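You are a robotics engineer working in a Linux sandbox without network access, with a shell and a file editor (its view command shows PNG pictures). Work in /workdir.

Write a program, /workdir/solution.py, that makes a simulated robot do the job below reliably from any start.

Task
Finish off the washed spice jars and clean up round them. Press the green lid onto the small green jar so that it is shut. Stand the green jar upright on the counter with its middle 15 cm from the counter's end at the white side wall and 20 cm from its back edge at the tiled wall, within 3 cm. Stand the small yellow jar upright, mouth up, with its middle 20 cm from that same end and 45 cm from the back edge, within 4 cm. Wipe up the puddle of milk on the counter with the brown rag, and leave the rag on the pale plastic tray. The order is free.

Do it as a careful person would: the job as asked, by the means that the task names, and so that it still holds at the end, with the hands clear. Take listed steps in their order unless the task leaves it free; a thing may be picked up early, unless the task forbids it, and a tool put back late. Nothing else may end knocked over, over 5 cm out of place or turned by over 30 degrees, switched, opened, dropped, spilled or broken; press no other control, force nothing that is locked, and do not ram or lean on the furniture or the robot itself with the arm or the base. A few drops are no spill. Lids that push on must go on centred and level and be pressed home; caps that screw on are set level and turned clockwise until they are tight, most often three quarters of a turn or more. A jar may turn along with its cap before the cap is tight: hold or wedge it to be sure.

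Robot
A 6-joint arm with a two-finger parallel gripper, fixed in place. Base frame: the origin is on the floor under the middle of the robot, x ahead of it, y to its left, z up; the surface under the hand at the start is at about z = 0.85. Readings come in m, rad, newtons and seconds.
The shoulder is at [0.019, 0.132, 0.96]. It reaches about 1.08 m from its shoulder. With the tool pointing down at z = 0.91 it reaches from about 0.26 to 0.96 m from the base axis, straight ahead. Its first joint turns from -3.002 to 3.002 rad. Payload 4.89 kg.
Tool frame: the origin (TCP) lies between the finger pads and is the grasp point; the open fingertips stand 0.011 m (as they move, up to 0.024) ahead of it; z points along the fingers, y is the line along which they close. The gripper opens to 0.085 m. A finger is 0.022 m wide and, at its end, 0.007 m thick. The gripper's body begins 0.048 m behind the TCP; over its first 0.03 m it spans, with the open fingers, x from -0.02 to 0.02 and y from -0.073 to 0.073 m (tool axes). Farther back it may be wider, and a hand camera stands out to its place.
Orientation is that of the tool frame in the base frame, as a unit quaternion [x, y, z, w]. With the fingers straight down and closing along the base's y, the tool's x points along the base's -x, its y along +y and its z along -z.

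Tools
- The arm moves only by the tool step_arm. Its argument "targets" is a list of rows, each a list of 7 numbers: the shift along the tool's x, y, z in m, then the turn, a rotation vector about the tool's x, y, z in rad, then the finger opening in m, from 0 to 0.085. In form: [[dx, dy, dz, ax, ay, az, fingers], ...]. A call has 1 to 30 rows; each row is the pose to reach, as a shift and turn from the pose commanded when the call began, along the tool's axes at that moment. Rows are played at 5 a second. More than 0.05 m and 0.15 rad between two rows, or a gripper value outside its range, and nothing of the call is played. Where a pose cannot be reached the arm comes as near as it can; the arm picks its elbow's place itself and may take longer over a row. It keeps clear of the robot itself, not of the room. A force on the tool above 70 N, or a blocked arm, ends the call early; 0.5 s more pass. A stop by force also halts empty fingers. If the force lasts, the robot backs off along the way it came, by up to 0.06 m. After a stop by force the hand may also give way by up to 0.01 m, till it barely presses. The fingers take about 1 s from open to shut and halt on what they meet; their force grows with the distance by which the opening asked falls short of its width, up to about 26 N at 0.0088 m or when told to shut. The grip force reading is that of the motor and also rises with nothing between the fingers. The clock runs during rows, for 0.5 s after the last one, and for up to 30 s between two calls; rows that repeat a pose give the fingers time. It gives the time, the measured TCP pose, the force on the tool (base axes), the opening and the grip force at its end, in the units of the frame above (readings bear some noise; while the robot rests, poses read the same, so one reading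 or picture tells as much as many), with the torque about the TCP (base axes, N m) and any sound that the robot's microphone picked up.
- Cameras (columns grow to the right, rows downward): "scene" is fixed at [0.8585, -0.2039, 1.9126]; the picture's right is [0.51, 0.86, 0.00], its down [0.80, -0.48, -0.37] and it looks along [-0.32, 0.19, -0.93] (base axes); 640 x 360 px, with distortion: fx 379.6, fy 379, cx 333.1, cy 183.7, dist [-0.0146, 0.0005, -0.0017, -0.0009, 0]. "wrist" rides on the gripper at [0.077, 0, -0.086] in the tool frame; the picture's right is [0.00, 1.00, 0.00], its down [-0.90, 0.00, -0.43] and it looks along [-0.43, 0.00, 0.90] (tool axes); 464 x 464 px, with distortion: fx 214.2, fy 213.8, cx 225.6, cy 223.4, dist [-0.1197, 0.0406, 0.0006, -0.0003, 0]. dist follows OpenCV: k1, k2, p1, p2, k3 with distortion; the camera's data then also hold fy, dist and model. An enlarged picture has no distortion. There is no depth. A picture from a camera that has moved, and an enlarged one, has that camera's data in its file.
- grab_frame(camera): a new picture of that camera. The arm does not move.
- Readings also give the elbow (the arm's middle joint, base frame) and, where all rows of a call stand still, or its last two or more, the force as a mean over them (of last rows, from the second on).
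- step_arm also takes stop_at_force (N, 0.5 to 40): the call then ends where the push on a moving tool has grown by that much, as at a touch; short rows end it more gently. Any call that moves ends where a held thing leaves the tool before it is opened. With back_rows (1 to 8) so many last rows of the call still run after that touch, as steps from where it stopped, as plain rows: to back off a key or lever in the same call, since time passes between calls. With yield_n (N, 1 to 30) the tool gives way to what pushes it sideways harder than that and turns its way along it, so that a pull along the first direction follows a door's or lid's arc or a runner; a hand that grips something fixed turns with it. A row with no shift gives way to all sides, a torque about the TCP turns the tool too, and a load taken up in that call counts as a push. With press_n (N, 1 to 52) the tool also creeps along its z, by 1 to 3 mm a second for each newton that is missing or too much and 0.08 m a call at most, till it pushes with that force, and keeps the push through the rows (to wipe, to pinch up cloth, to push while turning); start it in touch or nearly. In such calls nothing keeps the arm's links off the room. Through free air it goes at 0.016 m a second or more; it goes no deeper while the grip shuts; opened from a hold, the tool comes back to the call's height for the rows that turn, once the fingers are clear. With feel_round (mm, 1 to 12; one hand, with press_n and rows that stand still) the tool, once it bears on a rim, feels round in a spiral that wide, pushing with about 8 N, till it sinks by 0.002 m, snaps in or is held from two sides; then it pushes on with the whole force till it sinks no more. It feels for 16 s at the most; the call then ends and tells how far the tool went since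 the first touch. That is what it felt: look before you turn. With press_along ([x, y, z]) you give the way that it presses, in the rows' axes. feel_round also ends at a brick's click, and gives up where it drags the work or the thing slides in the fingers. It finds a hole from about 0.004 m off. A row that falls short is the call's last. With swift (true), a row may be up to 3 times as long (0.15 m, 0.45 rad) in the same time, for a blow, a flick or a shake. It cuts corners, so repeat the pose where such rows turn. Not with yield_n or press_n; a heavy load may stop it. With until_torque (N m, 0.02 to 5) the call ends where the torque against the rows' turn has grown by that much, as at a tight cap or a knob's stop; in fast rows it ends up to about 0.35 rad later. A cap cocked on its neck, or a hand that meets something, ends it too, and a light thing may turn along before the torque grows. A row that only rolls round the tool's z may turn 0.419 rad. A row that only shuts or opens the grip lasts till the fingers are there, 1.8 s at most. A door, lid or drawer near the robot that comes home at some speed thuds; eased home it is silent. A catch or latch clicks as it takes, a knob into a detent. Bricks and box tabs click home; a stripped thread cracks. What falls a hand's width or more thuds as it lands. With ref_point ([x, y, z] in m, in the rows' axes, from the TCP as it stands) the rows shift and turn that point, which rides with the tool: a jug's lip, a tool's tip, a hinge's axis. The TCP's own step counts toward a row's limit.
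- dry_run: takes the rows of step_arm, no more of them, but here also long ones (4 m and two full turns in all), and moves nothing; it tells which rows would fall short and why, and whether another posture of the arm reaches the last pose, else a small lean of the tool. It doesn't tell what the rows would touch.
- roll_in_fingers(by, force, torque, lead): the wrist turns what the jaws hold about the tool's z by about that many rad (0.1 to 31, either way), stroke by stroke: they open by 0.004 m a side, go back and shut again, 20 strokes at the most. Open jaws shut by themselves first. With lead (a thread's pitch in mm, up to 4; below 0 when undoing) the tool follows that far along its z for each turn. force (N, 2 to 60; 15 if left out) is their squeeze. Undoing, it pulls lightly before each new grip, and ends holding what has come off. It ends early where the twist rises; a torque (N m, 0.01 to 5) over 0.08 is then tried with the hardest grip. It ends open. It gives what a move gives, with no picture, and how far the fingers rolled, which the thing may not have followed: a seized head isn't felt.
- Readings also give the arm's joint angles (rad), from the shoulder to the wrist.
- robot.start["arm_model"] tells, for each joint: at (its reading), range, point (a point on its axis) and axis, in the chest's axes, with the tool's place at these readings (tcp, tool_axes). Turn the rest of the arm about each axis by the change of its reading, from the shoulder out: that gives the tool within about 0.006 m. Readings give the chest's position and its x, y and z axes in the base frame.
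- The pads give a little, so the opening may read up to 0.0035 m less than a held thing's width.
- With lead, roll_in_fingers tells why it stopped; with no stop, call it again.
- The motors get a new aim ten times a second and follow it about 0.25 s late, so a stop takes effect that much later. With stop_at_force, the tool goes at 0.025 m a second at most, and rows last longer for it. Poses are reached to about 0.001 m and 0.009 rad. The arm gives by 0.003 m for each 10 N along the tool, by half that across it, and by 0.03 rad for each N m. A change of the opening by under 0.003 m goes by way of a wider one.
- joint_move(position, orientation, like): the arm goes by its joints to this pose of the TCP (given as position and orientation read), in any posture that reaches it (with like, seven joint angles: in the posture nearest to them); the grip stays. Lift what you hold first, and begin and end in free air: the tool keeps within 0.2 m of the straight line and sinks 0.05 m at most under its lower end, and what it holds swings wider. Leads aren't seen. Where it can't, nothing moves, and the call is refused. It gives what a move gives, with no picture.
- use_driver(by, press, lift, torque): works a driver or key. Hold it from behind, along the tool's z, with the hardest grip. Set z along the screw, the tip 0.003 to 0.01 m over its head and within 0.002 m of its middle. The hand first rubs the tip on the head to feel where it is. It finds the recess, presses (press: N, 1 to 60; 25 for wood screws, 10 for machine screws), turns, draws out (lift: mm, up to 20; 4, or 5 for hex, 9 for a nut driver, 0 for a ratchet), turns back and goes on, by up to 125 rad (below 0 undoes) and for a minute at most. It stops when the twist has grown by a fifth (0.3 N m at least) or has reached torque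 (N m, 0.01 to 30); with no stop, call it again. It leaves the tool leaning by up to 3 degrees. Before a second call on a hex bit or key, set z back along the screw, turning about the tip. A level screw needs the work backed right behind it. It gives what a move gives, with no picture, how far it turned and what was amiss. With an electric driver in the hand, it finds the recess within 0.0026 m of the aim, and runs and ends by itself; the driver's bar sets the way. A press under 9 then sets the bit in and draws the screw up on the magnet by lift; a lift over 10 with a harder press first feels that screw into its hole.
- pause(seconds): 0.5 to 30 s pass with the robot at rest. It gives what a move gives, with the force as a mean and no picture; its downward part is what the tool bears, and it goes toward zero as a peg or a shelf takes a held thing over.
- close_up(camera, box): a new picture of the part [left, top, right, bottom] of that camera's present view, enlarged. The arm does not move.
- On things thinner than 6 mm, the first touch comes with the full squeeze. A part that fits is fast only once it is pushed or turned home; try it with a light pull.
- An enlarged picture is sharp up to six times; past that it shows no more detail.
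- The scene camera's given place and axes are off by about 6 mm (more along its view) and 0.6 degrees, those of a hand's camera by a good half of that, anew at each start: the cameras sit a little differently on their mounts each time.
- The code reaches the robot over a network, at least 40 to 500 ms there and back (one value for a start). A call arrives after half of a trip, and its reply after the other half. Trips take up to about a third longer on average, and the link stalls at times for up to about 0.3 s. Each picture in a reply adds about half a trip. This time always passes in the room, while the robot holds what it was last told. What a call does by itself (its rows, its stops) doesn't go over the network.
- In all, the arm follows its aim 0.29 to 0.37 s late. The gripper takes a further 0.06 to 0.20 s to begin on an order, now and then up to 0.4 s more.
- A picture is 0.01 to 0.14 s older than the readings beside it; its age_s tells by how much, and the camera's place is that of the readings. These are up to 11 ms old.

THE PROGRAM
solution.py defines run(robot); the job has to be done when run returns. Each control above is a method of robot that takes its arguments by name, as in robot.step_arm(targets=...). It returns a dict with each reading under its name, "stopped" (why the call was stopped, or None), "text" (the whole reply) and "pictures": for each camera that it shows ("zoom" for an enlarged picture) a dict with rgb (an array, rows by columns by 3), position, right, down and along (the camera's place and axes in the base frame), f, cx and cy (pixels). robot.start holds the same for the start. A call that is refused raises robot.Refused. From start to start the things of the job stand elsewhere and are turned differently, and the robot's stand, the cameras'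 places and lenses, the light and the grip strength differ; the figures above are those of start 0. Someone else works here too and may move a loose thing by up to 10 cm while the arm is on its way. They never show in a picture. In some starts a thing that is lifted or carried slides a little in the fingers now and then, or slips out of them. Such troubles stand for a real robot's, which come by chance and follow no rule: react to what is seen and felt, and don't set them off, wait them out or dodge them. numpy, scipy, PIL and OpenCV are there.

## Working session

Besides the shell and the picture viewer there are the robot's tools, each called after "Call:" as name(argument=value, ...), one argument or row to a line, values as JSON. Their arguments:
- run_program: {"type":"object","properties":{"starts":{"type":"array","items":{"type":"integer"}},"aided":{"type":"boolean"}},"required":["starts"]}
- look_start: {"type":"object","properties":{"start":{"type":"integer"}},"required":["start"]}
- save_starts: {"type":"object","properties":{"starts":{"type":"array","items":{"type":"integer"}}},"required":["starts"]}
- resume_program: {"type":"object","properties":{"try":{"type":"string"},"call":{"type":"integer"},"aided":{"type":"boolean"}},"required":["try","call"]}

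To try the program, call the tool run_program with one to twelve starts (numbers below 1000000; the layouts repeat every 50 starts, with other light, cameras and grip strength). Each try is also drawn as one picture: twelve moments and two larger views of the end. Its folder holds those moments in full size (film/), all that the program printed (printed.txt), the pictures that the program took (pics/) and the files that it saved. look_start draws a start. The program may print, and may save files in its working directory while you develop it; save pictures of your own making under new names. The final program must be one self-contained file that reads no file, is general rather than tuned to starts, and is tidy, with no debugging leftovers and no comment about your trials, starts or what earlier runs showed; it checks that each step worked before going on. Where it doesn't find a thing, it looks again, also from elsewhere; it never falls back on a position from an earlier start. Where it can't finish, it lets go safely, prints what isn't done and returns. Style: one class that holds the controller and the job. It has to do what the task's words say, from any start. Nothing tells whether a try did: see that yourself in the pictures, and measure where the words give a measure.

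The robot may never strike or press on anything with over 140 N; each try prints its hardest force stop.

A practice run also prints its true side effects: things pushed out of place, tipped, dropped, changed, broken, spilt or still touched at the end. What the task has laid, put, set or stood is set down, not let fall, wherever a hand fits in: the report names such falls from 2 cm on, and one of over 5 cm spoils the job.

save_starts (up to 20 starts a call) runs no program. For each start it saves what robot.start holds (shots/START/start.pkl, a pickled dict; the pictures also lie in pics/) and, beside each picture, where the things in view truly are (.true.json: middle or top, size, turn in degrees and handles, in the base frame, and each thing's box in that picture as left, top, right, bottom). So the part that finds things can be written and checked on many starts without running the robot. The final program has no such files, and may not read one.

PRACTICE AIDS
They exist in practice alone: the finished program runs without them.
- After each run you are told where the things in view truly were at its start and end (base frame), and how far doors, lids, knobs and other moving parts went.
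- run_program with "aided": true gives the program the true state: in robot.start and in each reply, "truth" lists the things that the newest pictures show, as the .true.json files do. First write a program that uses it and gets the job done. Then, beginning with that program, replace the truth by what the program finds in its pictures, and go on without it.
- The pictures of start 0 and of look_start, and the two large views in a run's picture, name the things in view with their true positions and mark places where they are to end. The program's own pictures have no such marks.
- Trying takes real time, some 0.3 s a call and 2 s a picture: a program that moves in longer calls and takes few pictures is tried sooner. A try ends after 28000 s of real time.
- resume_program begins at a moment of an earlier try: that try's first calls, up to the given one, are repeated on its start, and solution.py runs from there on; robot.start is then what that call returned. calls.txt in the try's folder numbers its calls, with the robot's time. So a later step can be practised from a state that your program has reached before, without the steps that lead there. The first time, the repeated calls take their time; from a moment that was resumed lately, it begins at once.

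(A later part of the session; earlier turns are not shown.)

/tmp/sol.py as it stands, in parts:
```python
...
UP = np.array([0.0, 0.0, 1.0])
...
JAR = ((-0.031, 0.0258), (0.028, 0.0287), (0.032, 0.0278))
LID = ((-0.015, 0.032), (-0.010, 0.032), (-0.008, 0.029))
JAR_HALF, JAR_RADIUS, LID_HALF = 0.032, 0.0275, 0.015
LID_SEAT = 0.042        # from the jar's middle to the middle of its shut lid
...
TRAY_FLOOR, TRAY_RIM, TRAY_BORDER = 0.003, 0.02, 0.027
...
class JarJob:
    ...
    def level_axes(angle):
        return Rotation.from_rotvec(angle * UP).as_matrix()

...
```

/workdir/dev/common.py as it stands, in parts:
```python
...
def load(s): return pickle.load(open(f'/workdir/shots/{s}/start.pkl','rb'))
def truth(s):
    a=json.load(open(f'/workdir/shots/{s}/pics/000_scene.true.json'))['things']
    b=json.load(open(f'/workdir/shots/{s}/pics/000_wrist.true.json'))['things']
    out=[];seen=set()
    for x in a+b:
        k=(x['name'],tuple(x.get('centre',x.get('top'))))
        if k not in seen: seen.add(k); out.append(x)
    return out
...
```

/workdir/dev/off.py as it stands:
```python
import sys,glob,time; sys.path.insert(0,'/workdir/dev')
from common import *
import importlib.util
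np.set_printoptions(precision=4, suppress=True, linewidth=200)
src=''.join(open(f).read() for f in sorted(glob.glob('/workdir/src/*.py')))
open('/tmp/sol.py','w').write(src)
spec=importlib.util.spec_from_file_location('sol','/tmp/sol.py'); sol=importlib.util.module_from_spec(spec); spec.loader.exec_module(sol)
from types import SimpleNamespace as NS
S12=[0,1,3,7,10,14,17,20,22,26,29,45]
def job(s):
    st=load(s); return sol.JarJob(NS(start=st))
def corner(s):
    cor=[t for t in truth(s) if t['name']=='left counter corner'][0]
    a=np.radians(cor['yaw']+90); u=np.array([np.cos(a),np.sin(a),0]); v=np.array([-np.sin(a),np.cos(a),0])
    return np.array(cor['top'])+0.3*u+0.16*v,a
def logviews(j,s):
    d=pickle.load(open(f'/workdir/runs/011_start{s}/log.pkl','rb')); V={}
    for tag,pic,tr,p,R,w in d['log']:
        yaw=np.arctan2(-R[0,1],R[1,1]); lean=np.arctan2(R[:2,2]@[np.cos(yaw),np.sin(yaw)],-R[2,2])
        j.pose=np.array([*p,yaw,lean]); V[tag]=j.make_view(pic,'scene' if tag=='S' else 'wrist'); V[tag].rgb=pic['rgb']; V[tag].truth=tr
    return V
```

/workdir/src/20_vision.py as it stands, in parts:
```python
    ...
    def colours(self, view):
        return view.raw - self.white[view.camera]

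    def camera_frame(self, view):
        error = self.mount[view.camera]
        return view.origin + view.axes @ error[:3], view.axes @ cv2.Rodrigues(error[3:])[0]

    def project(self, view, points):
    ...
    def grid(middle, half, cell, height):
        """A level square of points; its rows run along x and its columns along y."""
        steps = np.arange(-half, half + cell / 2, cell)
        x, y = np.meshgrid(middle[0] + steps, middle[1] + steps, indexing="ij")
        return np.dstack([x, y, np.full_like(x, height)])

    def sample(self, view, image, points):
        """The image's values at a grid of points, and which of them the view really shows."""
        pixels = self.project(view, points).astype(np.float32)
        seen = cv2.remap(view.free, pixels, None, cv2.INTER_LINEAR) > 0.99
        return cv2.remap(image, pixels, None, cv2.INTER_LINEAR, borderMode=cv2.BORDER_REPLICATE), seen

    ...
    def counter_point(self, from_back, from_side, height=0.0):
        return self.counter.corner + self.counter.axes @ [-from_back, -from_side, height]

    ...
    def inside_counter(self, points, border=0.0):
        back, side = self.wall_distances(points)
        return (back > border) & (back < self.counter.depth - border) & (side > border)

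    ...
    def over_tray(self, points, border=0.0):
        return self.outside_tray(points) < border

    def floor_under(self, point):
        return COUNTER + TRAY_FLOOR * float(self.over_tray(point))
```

```bash
cd /workdir; cat > src/25_things.py <<'E'
    # ------------------------------------------------------------------ the things

    def likeness(self, view, kind):
        """How much each pixel has the colour of that kind of thing, from 0 to 1."""
        light, warm, green = cv2.GaussianBlur(self.colours(view), (0, 0), 1).transpose(2, 0, 1)
        mint, ramp = green - 0.2 * warm, self.ramp
        if kind == "green lid":
            return ramp(green, 0.2, 0.35) * ramp(warm, 0.45, 0.3)
        if kind == "green jar":
            like = ramp(mint, -0.025, 0.02) * ramp(warm, 0.3, 0.18) * ramp(warm, -0.2, -0.1)
            like[cv2.dilate((green > 0.2).astype(np.uint8), np.ones((7, 7))) > 0] = 0
            if self.tray is not None:
                signs = np.array([[1, 1, 0], [1, -1, 0], [-1, -1, 0], [-1, 1, 0]])
                ends = self.tray.centre + (signs * np.append(self.tray.half, 0)) @ self.tray.axes.T
                rim = np.linspace(ends, np.roll(ends, 1, 0), 12).reshape(-1, 3) + TRAY_RIM * UP
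                pixels = self.project(view, rim)
                pixels = pixels[pixels[:, 0] > -9999].astype(np.int32)
                if len(pixels):
                    cv2.fillConvexPoly(like, cv2.convexHull(pixels), 0)
            return like
        if kind == "yellow jar":
            like = ramp(warm, 0.15, 0.3) * ramp(mint, -0.03, 0.005)
            like[cv2.dilate((warm > 0.62).astype(np.uint8), np.ones((7, 7))) > 0] = 0
            return like
        if kind == "rag":
            return ramp(warm, 0.36, 0.46) * ramp(mint, 0.0, -0.025)
        if kind == "milk":
            dark = np.percentile(light[view.free > 0.5], 25)
            return ramp(light - dark, 0.35, 0.65) * ramp(warm, 0.16, 0.08) * ramp(green, -0.015, -0.035)
        return np.maximum.reduce([ramp(warm, -0.2, -0.35), ramp(green, -0.085, -0.12),
                                  ramp(warm, 0.6, 0.7) * ramp(mint, -0.01, 0.02)])

    def spots(self, kind, views, height, radius, least):
        """Places, best first, where the views show a patch of that colour and size."""
        cell = 0.004
        points = self.grid(self.counter_point(0.42, 0.62), 0.66, cell, height)
        total, count = 0, 1e-6
        for view in views:
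            like, seen = self.sample(view, self.likeness(view, kind), points)
            seen &= self.inside_counter(points, -0.02)
            total, count = total + like * seen, count + seen
        like, seen = (total / count).astype(np.float32), (count > 0.5).astype(np.float32)
        offsets = np.hypot(*np.mgrid[-25:26, -25:26]) * cell / radius
        means = []
        for shape in (offsets < 0.9, (offsets > 1.4) & (offsets < 1.9)):
            kernel = (shape / shape.sum()).astype(np.float32)
            means.append(cv2.filter2D(like, -1, kernel) / np.maximum(cv2.filter2D(seen, -1, kernel), 0.7))
        score = ndimage.gaussian_filter(means[0] - 0.7 * means[1], 1) * self.inside_counter(points)
        peaks = (score == ndimage.maximum_filter(score, int(3 * radius / cell))) & (score > least)
        order = np.argsort(-score[peaks])
        return [Record(centre=centre, score=value)
                for centre, value in zip(points[peaks][order], score[peaks][order])]

    def outline(self, view, rings, centre, axis):
        """Pixels along the outline of a round thing, and the outward normals there."""
        first = np.cross(axis, UP) if abs(axis[2]) < 0.9 else np.cross(axis, [1.0, 0, 0])
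        first /= np.linalg.norm(first)
        angles = np.linspace(0, 2 * np.pi, 48, endpoint=False)[:, None]
        circle = np.cos(angles) * first + np.sin(angles) * np.cross(axis, first)
        points = np.vstack([centre + height * axis + radius * circle for height, radius in rings])
        hull = cv2.convexHull(self.project(view, points).astype(np.float32))[:, 0]
        hull = np.vstack([hull, hull[:1]])
        run = np.append(0, np.linalg.norm(np.diff(hull, axis=0), axis=1).cumsum())
        stations = np.linspace(0, run[-1], 120, endpoint=False)
        pixels = np.column_stack([np.interp(stations, run, hull[:, k]) for k in (0, 1)])
        tangents = np.roll(pixels, -1, 0) - np.roll(pixels, 1, 0)
        normals = tangents[:, ::-1] * [1, -1] / (np.linalg.norm(tangents, axis=1, keepdims=True) + 1e-9)
        return pixels, normals

    def edge_maps(self, view, kind, point):
        """Slopes of a tone in which the thing stands out, from coarse to fine, with the free mask."""
        light, warm, green = self.colours(view).transpose(2, 0, 1)
        if kind == "green lid":
            tone = np.clip(green, 0.1, 0.45) * 3
        elif kind == "green jar":
            tone = light + 4 * green - 0.8 * warm
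        else:
            tone = 2 * warm + 4 * green + 0.6 * light * (not self.over_tray(point, 0.03))
        metre = view.matrix[0, 0] / np.linalg.norm(point - view.origin)
        maps = []
        for blur in (0.004, 0.0016, 0.0006):
            sigma = max(blur * metre, 1.0)
            slope = np.gradient(cv2.GaussianBlur(tone, (0, 0), sigma))
            maps.append((blur, np.dstack([slope[1] * sigma, slope[0] * sigma, view.free])))
        return maps

    def outline_score(self, view, edges, rings, centre, axis):
        """How well the picture shows that outline: near 0 for not at all, toward 1 for sharply."""
        pixels, normals = self.outline(view, rings, centre, axis)
        values = np.column_stack([ndimage.map_coordinates(edges[..., k], pixels.T[::-1], order=1)
                                  for k in range(3)])
        steps = -(values[:, :2] * normals).sum(1)
        return (values[:, 2] * steps / (0.06 + np.abs(steps))).sum() / max(values[:, 2].sum(), 50)

    def fit_outline(self, view, maps, rings, centre, axis):
        """Shift the thing along the counter, and turn it if it lies, till its outline fits."""
        turns = abs(axis[2]) < 0.99

        def placed(change):
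            turned = self.level_axes(change[2] / 0.03) @ axis if turns else axis
            return centre + [change[0], change[1], 0], turned

        change = np.zeros(3 if turns else 2)
        for blur, edges in maps:
            result = optimize.minimize(
                lambda trial: -self.outline_score(view, edges, rings, *placed(trial)), change,
                method="Nelder-Mead",
                options=dict(initial_simplex=change + blur * np.eye(len(change) + 1, len(change)),
                             xatol=blur / 12, fatol=0.003))
            change = result.x
        centre, axis = placed(change)
        return Record(centre=centre, axis=axis, score=-result.fun)

    def fit_thing(self, view, kind, point):
        """The way of resting near the point that explains the picture best."""
        maps = self.edge_maps(view, kind, point)
        floor = self.floor_under(point)
        if kind == "green lid":
            rings, rests = LID, [(floor + LID_HALF, UP), (floor + JAR_HALF + LID_SEAT, UP)]
        else:
            rings, rests = JAR, [(floor + JAR_HALF, UP), (floor + JAR_HALF, -UP)]
            rests += [(floor + JAR_RADIUS, self.level_axes(angle) @ [0.9993, 0, 0.037])
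                      for angle in np.arange(12) * np.pi / 6]
        origin = self.camera_frame(view)[0]
        fits = [self.fit_outline(view, maps, rings, origin + (point - origin)
                                 * (height - origin[2]) / (point[2] - origin[2]), axis)
                for height, axis in rests]
        self.debug_fits = fits
        return max(fits, key=lambda fit: fit.score)

E
cat > dev/t3.py <<'E'
from off import *
def cal(s):
    j=job(s); j.counter,j.tray,j.mount,j.white=pickle.load(open(f'/tmp/cal{s}.pkl','rb')); return j,logviews(j,s)
def tr(s,j):
    t=truth(s); C,a=corner(s); u=np.array([np.cos(a),np.sin(a),0]); v=np.array([-np.sin(a),np.cos(a),0])
    g=np.array([x for x in t if x['name']=='spice jar'][0]['centre']); y=np.array([x for x in t if x['name']=='spice jar' and x['tilt']>5][0]['centre'])
    lid=y-0.313*u+0.1635*v; lid[2]=0.865
    return {'green jar':g,'yellow jar':y,'green lid':lid,'rag':np.array([x for x in t if x['name']=='rag'][0]['centre']),'milk':C-0.595*u-0.869*v},a
P={'green jar':(0.882,0.029),'yellow jar':(0.882,0.029),'green lid':(0.86,0.03),'rag':(0.862,0.04),'milk':(0.85,0.04)}
Z={'green jar':'jar','yellow jar':'yel','green lid':'lid','rag':'rag','milk':'pud'}
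if __name__=='__main__':
  for s in S12:
    j,V=cal(s); T,a=tr(s,j); line='%2d'%s
    for k,(h,r) in P.items():
        line+=' |'+k[:1]+k[-3:]
        for views in ([V[x] for x in 'ABDCS'],[V['S']],[V[Z[k]]]):
            sp=j.spots(k,views,h,r,0.0)
            good=[p for p in sp if np.linalg.norm((p.centre-T[k])[:2])<0.03]; bad=[p for p in sp if np.linalg.norm((p.centre-T[k])[:2])>=0.03]
            line+=' %2d/%-2d'%(99*good[0].score if good else 0,99*bad[0].score if bad else 0)
    print(line)
  for s in S12:
    j,V=cal(s); T,a=tr(s,j); line='%2d'%s; t=time.time()
    for k in ('green jar','yellow jar','green lid'):
        sp=j.spots(k,[V[Z[k]]],*P[k],0.0)[0]
        f=j.fit_thing(V[Z[k]+'_zoom'],k,sp.centre)
        other=max([g.score for g in j.debug_fits if g.axis@f.axis<0.9 or abs(g.centre[2]-f.centre[2])>0.02])
        line+=' | %s e0 %s e %s z %.3f az %.0f/%.0f sc %.2f/%.2f'%(k[0]+k[-3:],((sp.centre-T[k])[:2]*1000).round(),((f.centre-T[k])[:2]*1000).round(1),f.centre[2],np.degrees(np.arctan2(f.axis[1],f.axis[0])-a),f.axis[2],f.score,other)
    print(line,'%.1fs'%(time.time()-t), [np.round(p.centre[:2],2).tolist()+[round(p.score,2)] for p in j.spots('other',[V[x] for x in 'ABDCS'],0.89,0.03,0.15)] if s<2 else '')
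E
cd dev; python3 t3.py
```

```text
 0 |gjar 84/3  74/3  89/14 |yjar 81/11 69/12 84/3  |glid 95/0  97/0  94/0  |rrag 95/10 96/18 96/0  |milk 98/64 98/78 98/52
 1 |gjar 86/5  90/8  91/22 |yjar 82/6  79/15 83/1  |glid 91/0  90/0  93/0  |rrag 96/7  97/5  96/0  |milk 98/66 98/76 98/69
 3 |gjar 78/11 83/20 89/31 |yjar 82/12 75/19 83/2  |glid 97/0  96/0  96/0  |rrag 96/13 97/11 96/1  |milk 98/70 98/73 98/51
 7 |gjar 79/4  82/16 86/16 |yjar 84/4  83/14 86/1  |glid 93/0  92/0  90/0  |rrag 95/3  96/2  95/0  |milk 98/67 97/75 98/44
10 |gjar 88/6  86/8  92/19 |yjar 85/11 85/3  82/4  |glid 93/0  97/0  95/0  |rrag 96/12 96/14 96/0  |milk 97/72 98/89 98/72
14 |gjar 84/6  92/14 87/20 |yjar 83/5  79/16 86/1  |glid 92/0  91/0  90/0  |rrag 96/1  97/0  96/0  |milk 98/71 98/74 98/63
17 |gjar 76/5  86/14 86/20 |yjar 84/6  77/22 84/0  |glid 96/0  96/0  92/0  |rrag 95/9  97/8  96/0  |milk 98/62 98/75 97/35
20 |gjar 82/9  92/12 86/24 |yjar 81/7  76/22 85/1  |glid 92/0  91/0  90/0  |rrag 95/1  96/1  96/0  |milk 97/62 97/81 98/78
22 |gjar 82/6  80/8  89/25 |yjar 82/11 75/17 83/2  |glid 94/0  96/0  95/0  |rrag 96/12 97/14 96/0  |milk 98/61 97/81 98/44
26 |gjar 75/5  63/12 89/28 |yjar 83/10 79/9  82/4  |glid 90/0  78/0  95/0  |rrag 96/18 96/22 96/0  |milk 98/72 98/78 98/72
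29 |gjar 80/5  70/3  88/29 |yjar 81/13 75/2  83/6  |glid 97/0  96/0  95/0  |rrag 96/21 96/32 96/0  |milk 97/78 96/79 98/60
45 |gjar 76/13 92/21 87/23 |yjar 84/8  80/21 84/1  |glid 93/0  91/0  93/0  |rrag 96/15 96/11 95/0  |milk 98/57 98/71 98/71
 0 | gjar e0 [12.  1.] e [1.6 1.2] z 0.882 az 0/1 sc 0.79/0.43 | yjar e0 [ 1. -1.] e [0.8 1.3] z 0.880 az -16/0 sc 0.81/0.62 | glid e0 [-2. -0.] e [1.2 0.9] z 0.865 az 0/1 sc 0.83/0.17 2.6s [[0.77, 0.12, np.float32(0.88)], [0.59, -0.77, np.float32(0.85)], [0.9, -0.41, np.float32(0.79)], [0.63, -0.87, np.float32(0.78)], [0.68, 0.0, np.float32(0.45)]]
 1 | gjar e0 [10.  2.] e [0.8 0.7] z 0.882 az 0/1 sc 0.80/0.48 | yjar e0 [-3.  0.] e [0.2 1.6] z 0.880 az -16/0 sc 0.81/0.62 | glid e0 [-2.  1.] e [0.6 1.5] z 0.865 az 0/1 sc 0.84/0.16 2.9s [[0.64, -0.77, np.float32(0.9)], [0.68, -0.88, np.float32(0.87)], [0.92, 0.12, np.float32(0.82)], [1.03, -0.4, np.float32(0.79)], [0.81, 0.0, np.float32(0.46)], [0.79, -0.88, np.float32(0.31)]]
 3 | gjar e0 [11.  1.] e [0.6 0.8] z 0.882 az 0/1 sc 0.78/0.47 | yjar e0 [-4.  0.] e [-0.3  1.6] z 0.880 az -16/0 sc 0.82/0.62 | glid e0 [-3.  1.] e [0.5 1.5] z 0.865 az 0/1 sc 0.83/0.16 2.9s 
 7 | gjar e0 [11.  0.] e [0.7 0.1] z 0.882 az 0/1 sc 0.77/0.45 | yjar e0 [-10.   4.] e [-0.1  1.1] z 0.880 az -16/0 sc 0.82/0.61 | glid e0 [-1.  1.] e [0.2 0.8] z 0.865 az 0/1 sc 0.83/0.16 2.6s 
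10 | gjar e0 [12. -0.] e [ 1.5 -0.2] z 0.882 az 0/1 sc 0.77/0.43 | yjar e0 [ 2. -3.] e [ 0.5 -0.4] z 0.880 az -16/0 sc 0.80/0.61 | glid e0 [-1. -3.] e [ 1.1 -1.4] z 0.865 az 0/1 sc 0.82/0.15 2.1s 
14 | gjar e0 [12.  2.] e [1.1 0.4] z 0.882 az 0/1 sc 0.76/0.45 | yjar e0 [-7.  1.] e [0.5 0.6] z 0.880 az -16/0 sc 0.81/0.60 | glid e0 [-2.  2.] e [0.7 0.2] z 0.865 az 0/1 sc 0.83/0.14 2.1s 
17 | gjar e0 [8. 9.] e [1.6 1.3] z 0.882 az 0/1 sc 0.77/0.48 | yjar e0 [-2. -1.] e [0.7 1.6] z 0.880 az -16/0 sc 0.81/0.60 | glid e0 [-1.  3.] e [1.5 1.4] z 0.865 az 0/1 sc 0.84/0.14 2.1s 
20 | gjar e0 [2. 1.] e [1.2 0.1] z 0.882 az 0/1 sc 0.79/0.56 | yjar e0 [-10.   2.] e [0.8 0.4] z 0.880 az -16/0 sc 0.81/0.57 | glid e0 [-1.  3.] e [0.6 0.5] z 0.865 az 0/1 sc 0.83/0.16 2.9s 
22 | gjar e0 [ 9. -6.] e [-0.1 -0.1] z 0.882 az 45/1 sc 0.79/0.38 | yjar e0 [-3.  2.] e [-0.3  1.7] z 0.880 az -16/0 sc 0.82/0.62 | glid e0 [-1.  1.] e [0.2 0.8] z 0.865 az 45/1 sc 0.84/0.14 2.1s 
26 | gjar e0 [11. -1.] e [0.6 0.1] z 0.882 az 0/1 sc 0.80/0.47 | yjar e0 [-1.  0.] e [-0.3  0.9] z 0.880 az -16/0 sc 0.81/0.62 | glid e0 [-0.  1.] e [0.6 0.8] z 0.865 az 0/1 sc 0.84/0.16 2.3s 
29 | gjar e0 [13. -1.] e [2.3 0.6] z 0.882 az 0/1 sc 0.80/0.42 | yjar e0 [-3.  0.] e [1.2 1.2] z 0.880 az -16/0 sc 0.80/0.61 | glid e0 [-2.  1.] e [2.3 1.1] z 0.865 az 0/1 sc 0.84/0.16 2.5s 
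45 | gjar e0 [ 9. 10.] e [0.8 1. ] z 0.882 az 0/1 sc 0.77/0.50 | yjar e0 [-3.  1.] e [0.1 1.3] z 0.880 az -16/0 sc 0.81/0.63 | glid e0 [-2.  2.] e [0.8 0. ] z 0.865 az 0/1 sc 0.82/0.15 2.0s 
```

```bash
cd /workdir; ls; ls src dev runs | head -100; cat src/00_head.py src/10_kin.py
```

```text
dev
pics
runs
shots
solution.py
src
start0
view
dev:
cat.py
collect.py
common.py
e1.py
e2.py
e3.py
lib0.py
ls.py
mont.py
mont2.py
off.py
t1.py
t2.py
t3.py
v1.py
v2.py
v3.py

runs:
002_start1
005_start22
006_start0
007_start5
008_start5
009_start5
010_start5
011_start0
011_start1
011_start10
011_start14
011_start17
011_start20
011_start22
011_start26
011_start29
011_start3
011_start45
011_start7

src:
00_head.py
10_kin.py
20_vision.py
25_things.py
"""Shut and place the spice jars, wipe up the milk and leave the rag on the tray.

A tool pose is (x, y, z, yaw, lean): the fingers always close along a level line, yaw is the
heading that faces away from the hand camera, and lean swings the fingertips toward that heading.
Colours are (light, warm, green) in log units, with the pale tray as the white reference.
"""
from types import SimpleNamespace as Record

import cv2
import numpy as np
from scipy import ndimage, optimize
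from scipy.spatial.transform import Rotation

COUNTER = 0.85
UP = np.array([0.0, 0.0, 1.0])
WIDE = 0.085

# Goals: distance from the back edge, distance from the side wall, accepted error.
GOALS = {"green jar": (0.20, 0.15, 0.015), "yellow jar": (0.45, 0.20, 0.02)}

# Outlines as rings of (height along the axis from the thing's middle, radius).
JAR = ((-0.031, 0.0258), (0.028, 0.0287), (0.032, 0.0278))
LID = ((-0.015, 0.032), (-0.010, 0.032), (-0.008, 0.029))
JAR_HALF, JAR_RADIUS, LID_HALF = 0.032, 0.0275, 0.015
LID_SEAT = 0.042        # from the jar's middle to the middle of its shut lid
KNOB_GRIP = 0.0225      # from the lid's middle up to the TCP that holds its knob
TRAY_FLOOR, TRAY_RIM, TRAY_BORDER = 0.003, 0.02, 0.027

WALL_FITTINGS = 0.065   # sockets, cables and cloths may stand out this far from the side wall
MARGIN = 0.010          # least room between the robot and anything that it must not touch
APPROACH = 0.07         # length of the straight run onto a thing
FINGERTIP = 0.024       # reach of the shut fingertips ahead of the TCP


class JarJob:
    """Controller of the arm and the steps of the job."""

    def __init__(self, robot):
        self.robot = robot
        self.opening = WIDE
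        self.load = None
        self.counter = self.tray = None
        self.things, self.others = {}, []
        self.mount = {camera: np.zeros(6) for camera in ("wrist", "scene")}
        self.white = {camera: np.zeros(3, np.float32) for camera in ("wrist", "scene")}
        self.arm = self.measure_arm(robot.start)
        self.take(robot.start)

    # ------------------------------------------------------------------ geometry of the robot

    @staticmethod
    def measure_arm(start):
        """Link lengths and joint limits from the arm's model."""
        model = start["arm_model"]
        point, axis = np.array(model["point"]), np.array(model["axis"])
        across = axis[1]

        def length(step):
            return np.linalg.norm(step - across * (step @ across))

        return Record(base=np.array(start["chest position"]) + point[0],
                      upper=length(point[3] - point[0]), fore=length(point[4] - point[3]),
                      shoulder_side=(point[1] - point[0]) @ across,
                      wrist_side=(point[5] - point[0]) @ across,
                      wrist=abs((point[6] - point[5]) @ axis[5]),
                      hand=(np.array(model["tcp"]) - point[5]) @ axis[6],
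                      roll_limit=model["range"][6][1] - 0.12)

    @staticmethod
    def level_axes(angle):
        return Rotation.from_rotvec(angle * UP).as_matrix()

    @staticmethod
    def wrap(angle):
        return (angle + np.pi) % (2 * np.pi) - np.pi

    @staticmethod
    def tool_axes(poses):
        """The tool's x, y and z as the columns of a matrix, for one pose or for many."""
        yaw, lean = poses[..., 3, None], poses[..., 4, None]
        heading = np.concatenate([np.cos(yaw), np.sin(yaw), 0 * yaw], -1)
        return np.stack([-np.cos(lean) * heading - np.sin(lean) * UP, np.cross(UP, heading),
                         np.sin(lean) * heading - np.cos(lean) * UP], -1)

    def bearing(self, point):
        """The direction in which a point lies, seen from the arm's first joint."""
        return np.arctan2(point[..., 1] - self.arm.base[1], point[..., 0] - self.arm.base[0])

    @staticmethod
    def hand_balls(opening):
        """Balls (x, y, z, radius) in the tool frame that cover the hand; fingertips come first."""
        half = opening / 2
        tip = FINGERTIP - 0.013 * (opening / WIDE) ** 3
        finger = [(0.006, half + 0.004, tip - 0.006, 0.007), (-0.006, half + 0.004, tip - 0.006, 0.007),
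                  (0, half + 0.008, tip - 0.022, 0.014), (0, half + 0.014, tip - 0.044, 0.019),
                  (0, 0.027 + 0.6 * half, -0.058, 0.022)]
        fingers = [(x, side * y, z, radius) for x, y, z, radius in finger for side in (-1, 1)]
        body = [(0, 0, -0.085, 0.042), (0, 0, -0.125, 0.046), (0, 0, -0.17, 0.048), (0, 0, -0.21, 0.048),
                (0, 0, -0.255, 0.052), (0.080, 0, -0.098, 0.024), (-0.046, 0, -0.105, 0.029)]
        return np.array(fingers + body)

    def body_balls(self, poses, opening, load=None):
        """Balls that cover load, hand and arm at each pose, and whether the arm reaches the pose."""
        arm, axes = self.arm, self.tool_axes(poses)
        local = self.hand_balls(opening)
        if load is not None:
            local = np.vstack([load.balls, local])
        hand = poses[:, None, :3] + np.einsum("nij,mj->nmi", axes, local[:, :3])

        cross = poses[:, :3] - arm.hand * axes[..., 2]
        away = np.linalg.norm((cross - arm.base)[:, :2], axis=1)
        swing = self.bearing(cross) - np.arcsin(np.minimum(arm.wrist_side / away, 1))
        out = np.column_stack([np.cos(swing), np.sin(swing), 0 * swing])
        left = np.cross(UP, out)
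        link = np.cross(axes[..., 2], left)
        bend = np.linalg.norm(link, axis=1)
        link /= bend[:, None]
        wrist = cross - arm.wrist * link
        ahead, above = ((wrist - arm.base) * out).sum(1), wrist[:, 2] - arm.base[2]
        span = np.hypot(ahead, above)
        rise = np.arctan2(above, ahead) + np.arccos(np.clip(
            (arm.upper ** 2 + span ** 2 - arm.fore ** 2) / (2 * arm.upper * span), -1, 1))
        elbow = arm.base + arm.upper * (np.cos(rise)[:, None] * out + np.sin(rise)[:, None] * UP)
        roll = np.arccos(np.clip(-(link * axes[..., 0]).sum(1), -1, 1))
        reached = ((span < arm.upper + arm.fore - 0.02) & (span > 0.16) & (ahead > 0.04)
                   & (away > arm.wrist_side + 0.04) & (bend > 0.4) & (roll < arm.roll_limit))

        fore_end, side = wrist - arm.wrist_side * left, arm.shoulder_side * left
        links = [(cross - 0.5 * arm.wrist * link, 0.046), (wrist, 0.052), (wrist - 0.02 * link, 0.05),
                 ((wrist + fore_end) / 2, 0.046), (fore_end, 0.052), (fore_end - 0.02 * left, 0.05),
                 (elbow, 0.065), (elbow + 0.55 * side, 0.065), (elbow + 1.1 * side, 0.068)]
        for share in np.linspace(0.14, 0.86, 6):
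            links += [(elbow + share * (fore_end - elbow), 0.052),
                      (arm.base + side + share * (elbow - arm.base), 0.062)]
        centres = np.concatenate([hand, np.stack([centre for centre, _ in links], 1)], 1)
        return centres, np.append(local[:, 3], [radius for _, radius in links]), reached

    def take(self, reply):
        """Note the readings of a reply."""
        self.reading = reply
        self.axes = Rotation.from_quat(reply["orientation"]).as_matrix()
        joints = reply["joint angles"]
        rough = joints[0] - joints[-1]
        yaw = rough + self.wrap(np.arctan2(-self.axes[0, 1], self.axes[1, 1]) - rough)
        lean = np.arctan2(self.axes[:2, 2] @ [np.cos(yaw), np.sin(yaw)], -self.axes[2, 2])
        self.pose = np.array([*reply["position"], yaw, lean])
        return reply
```

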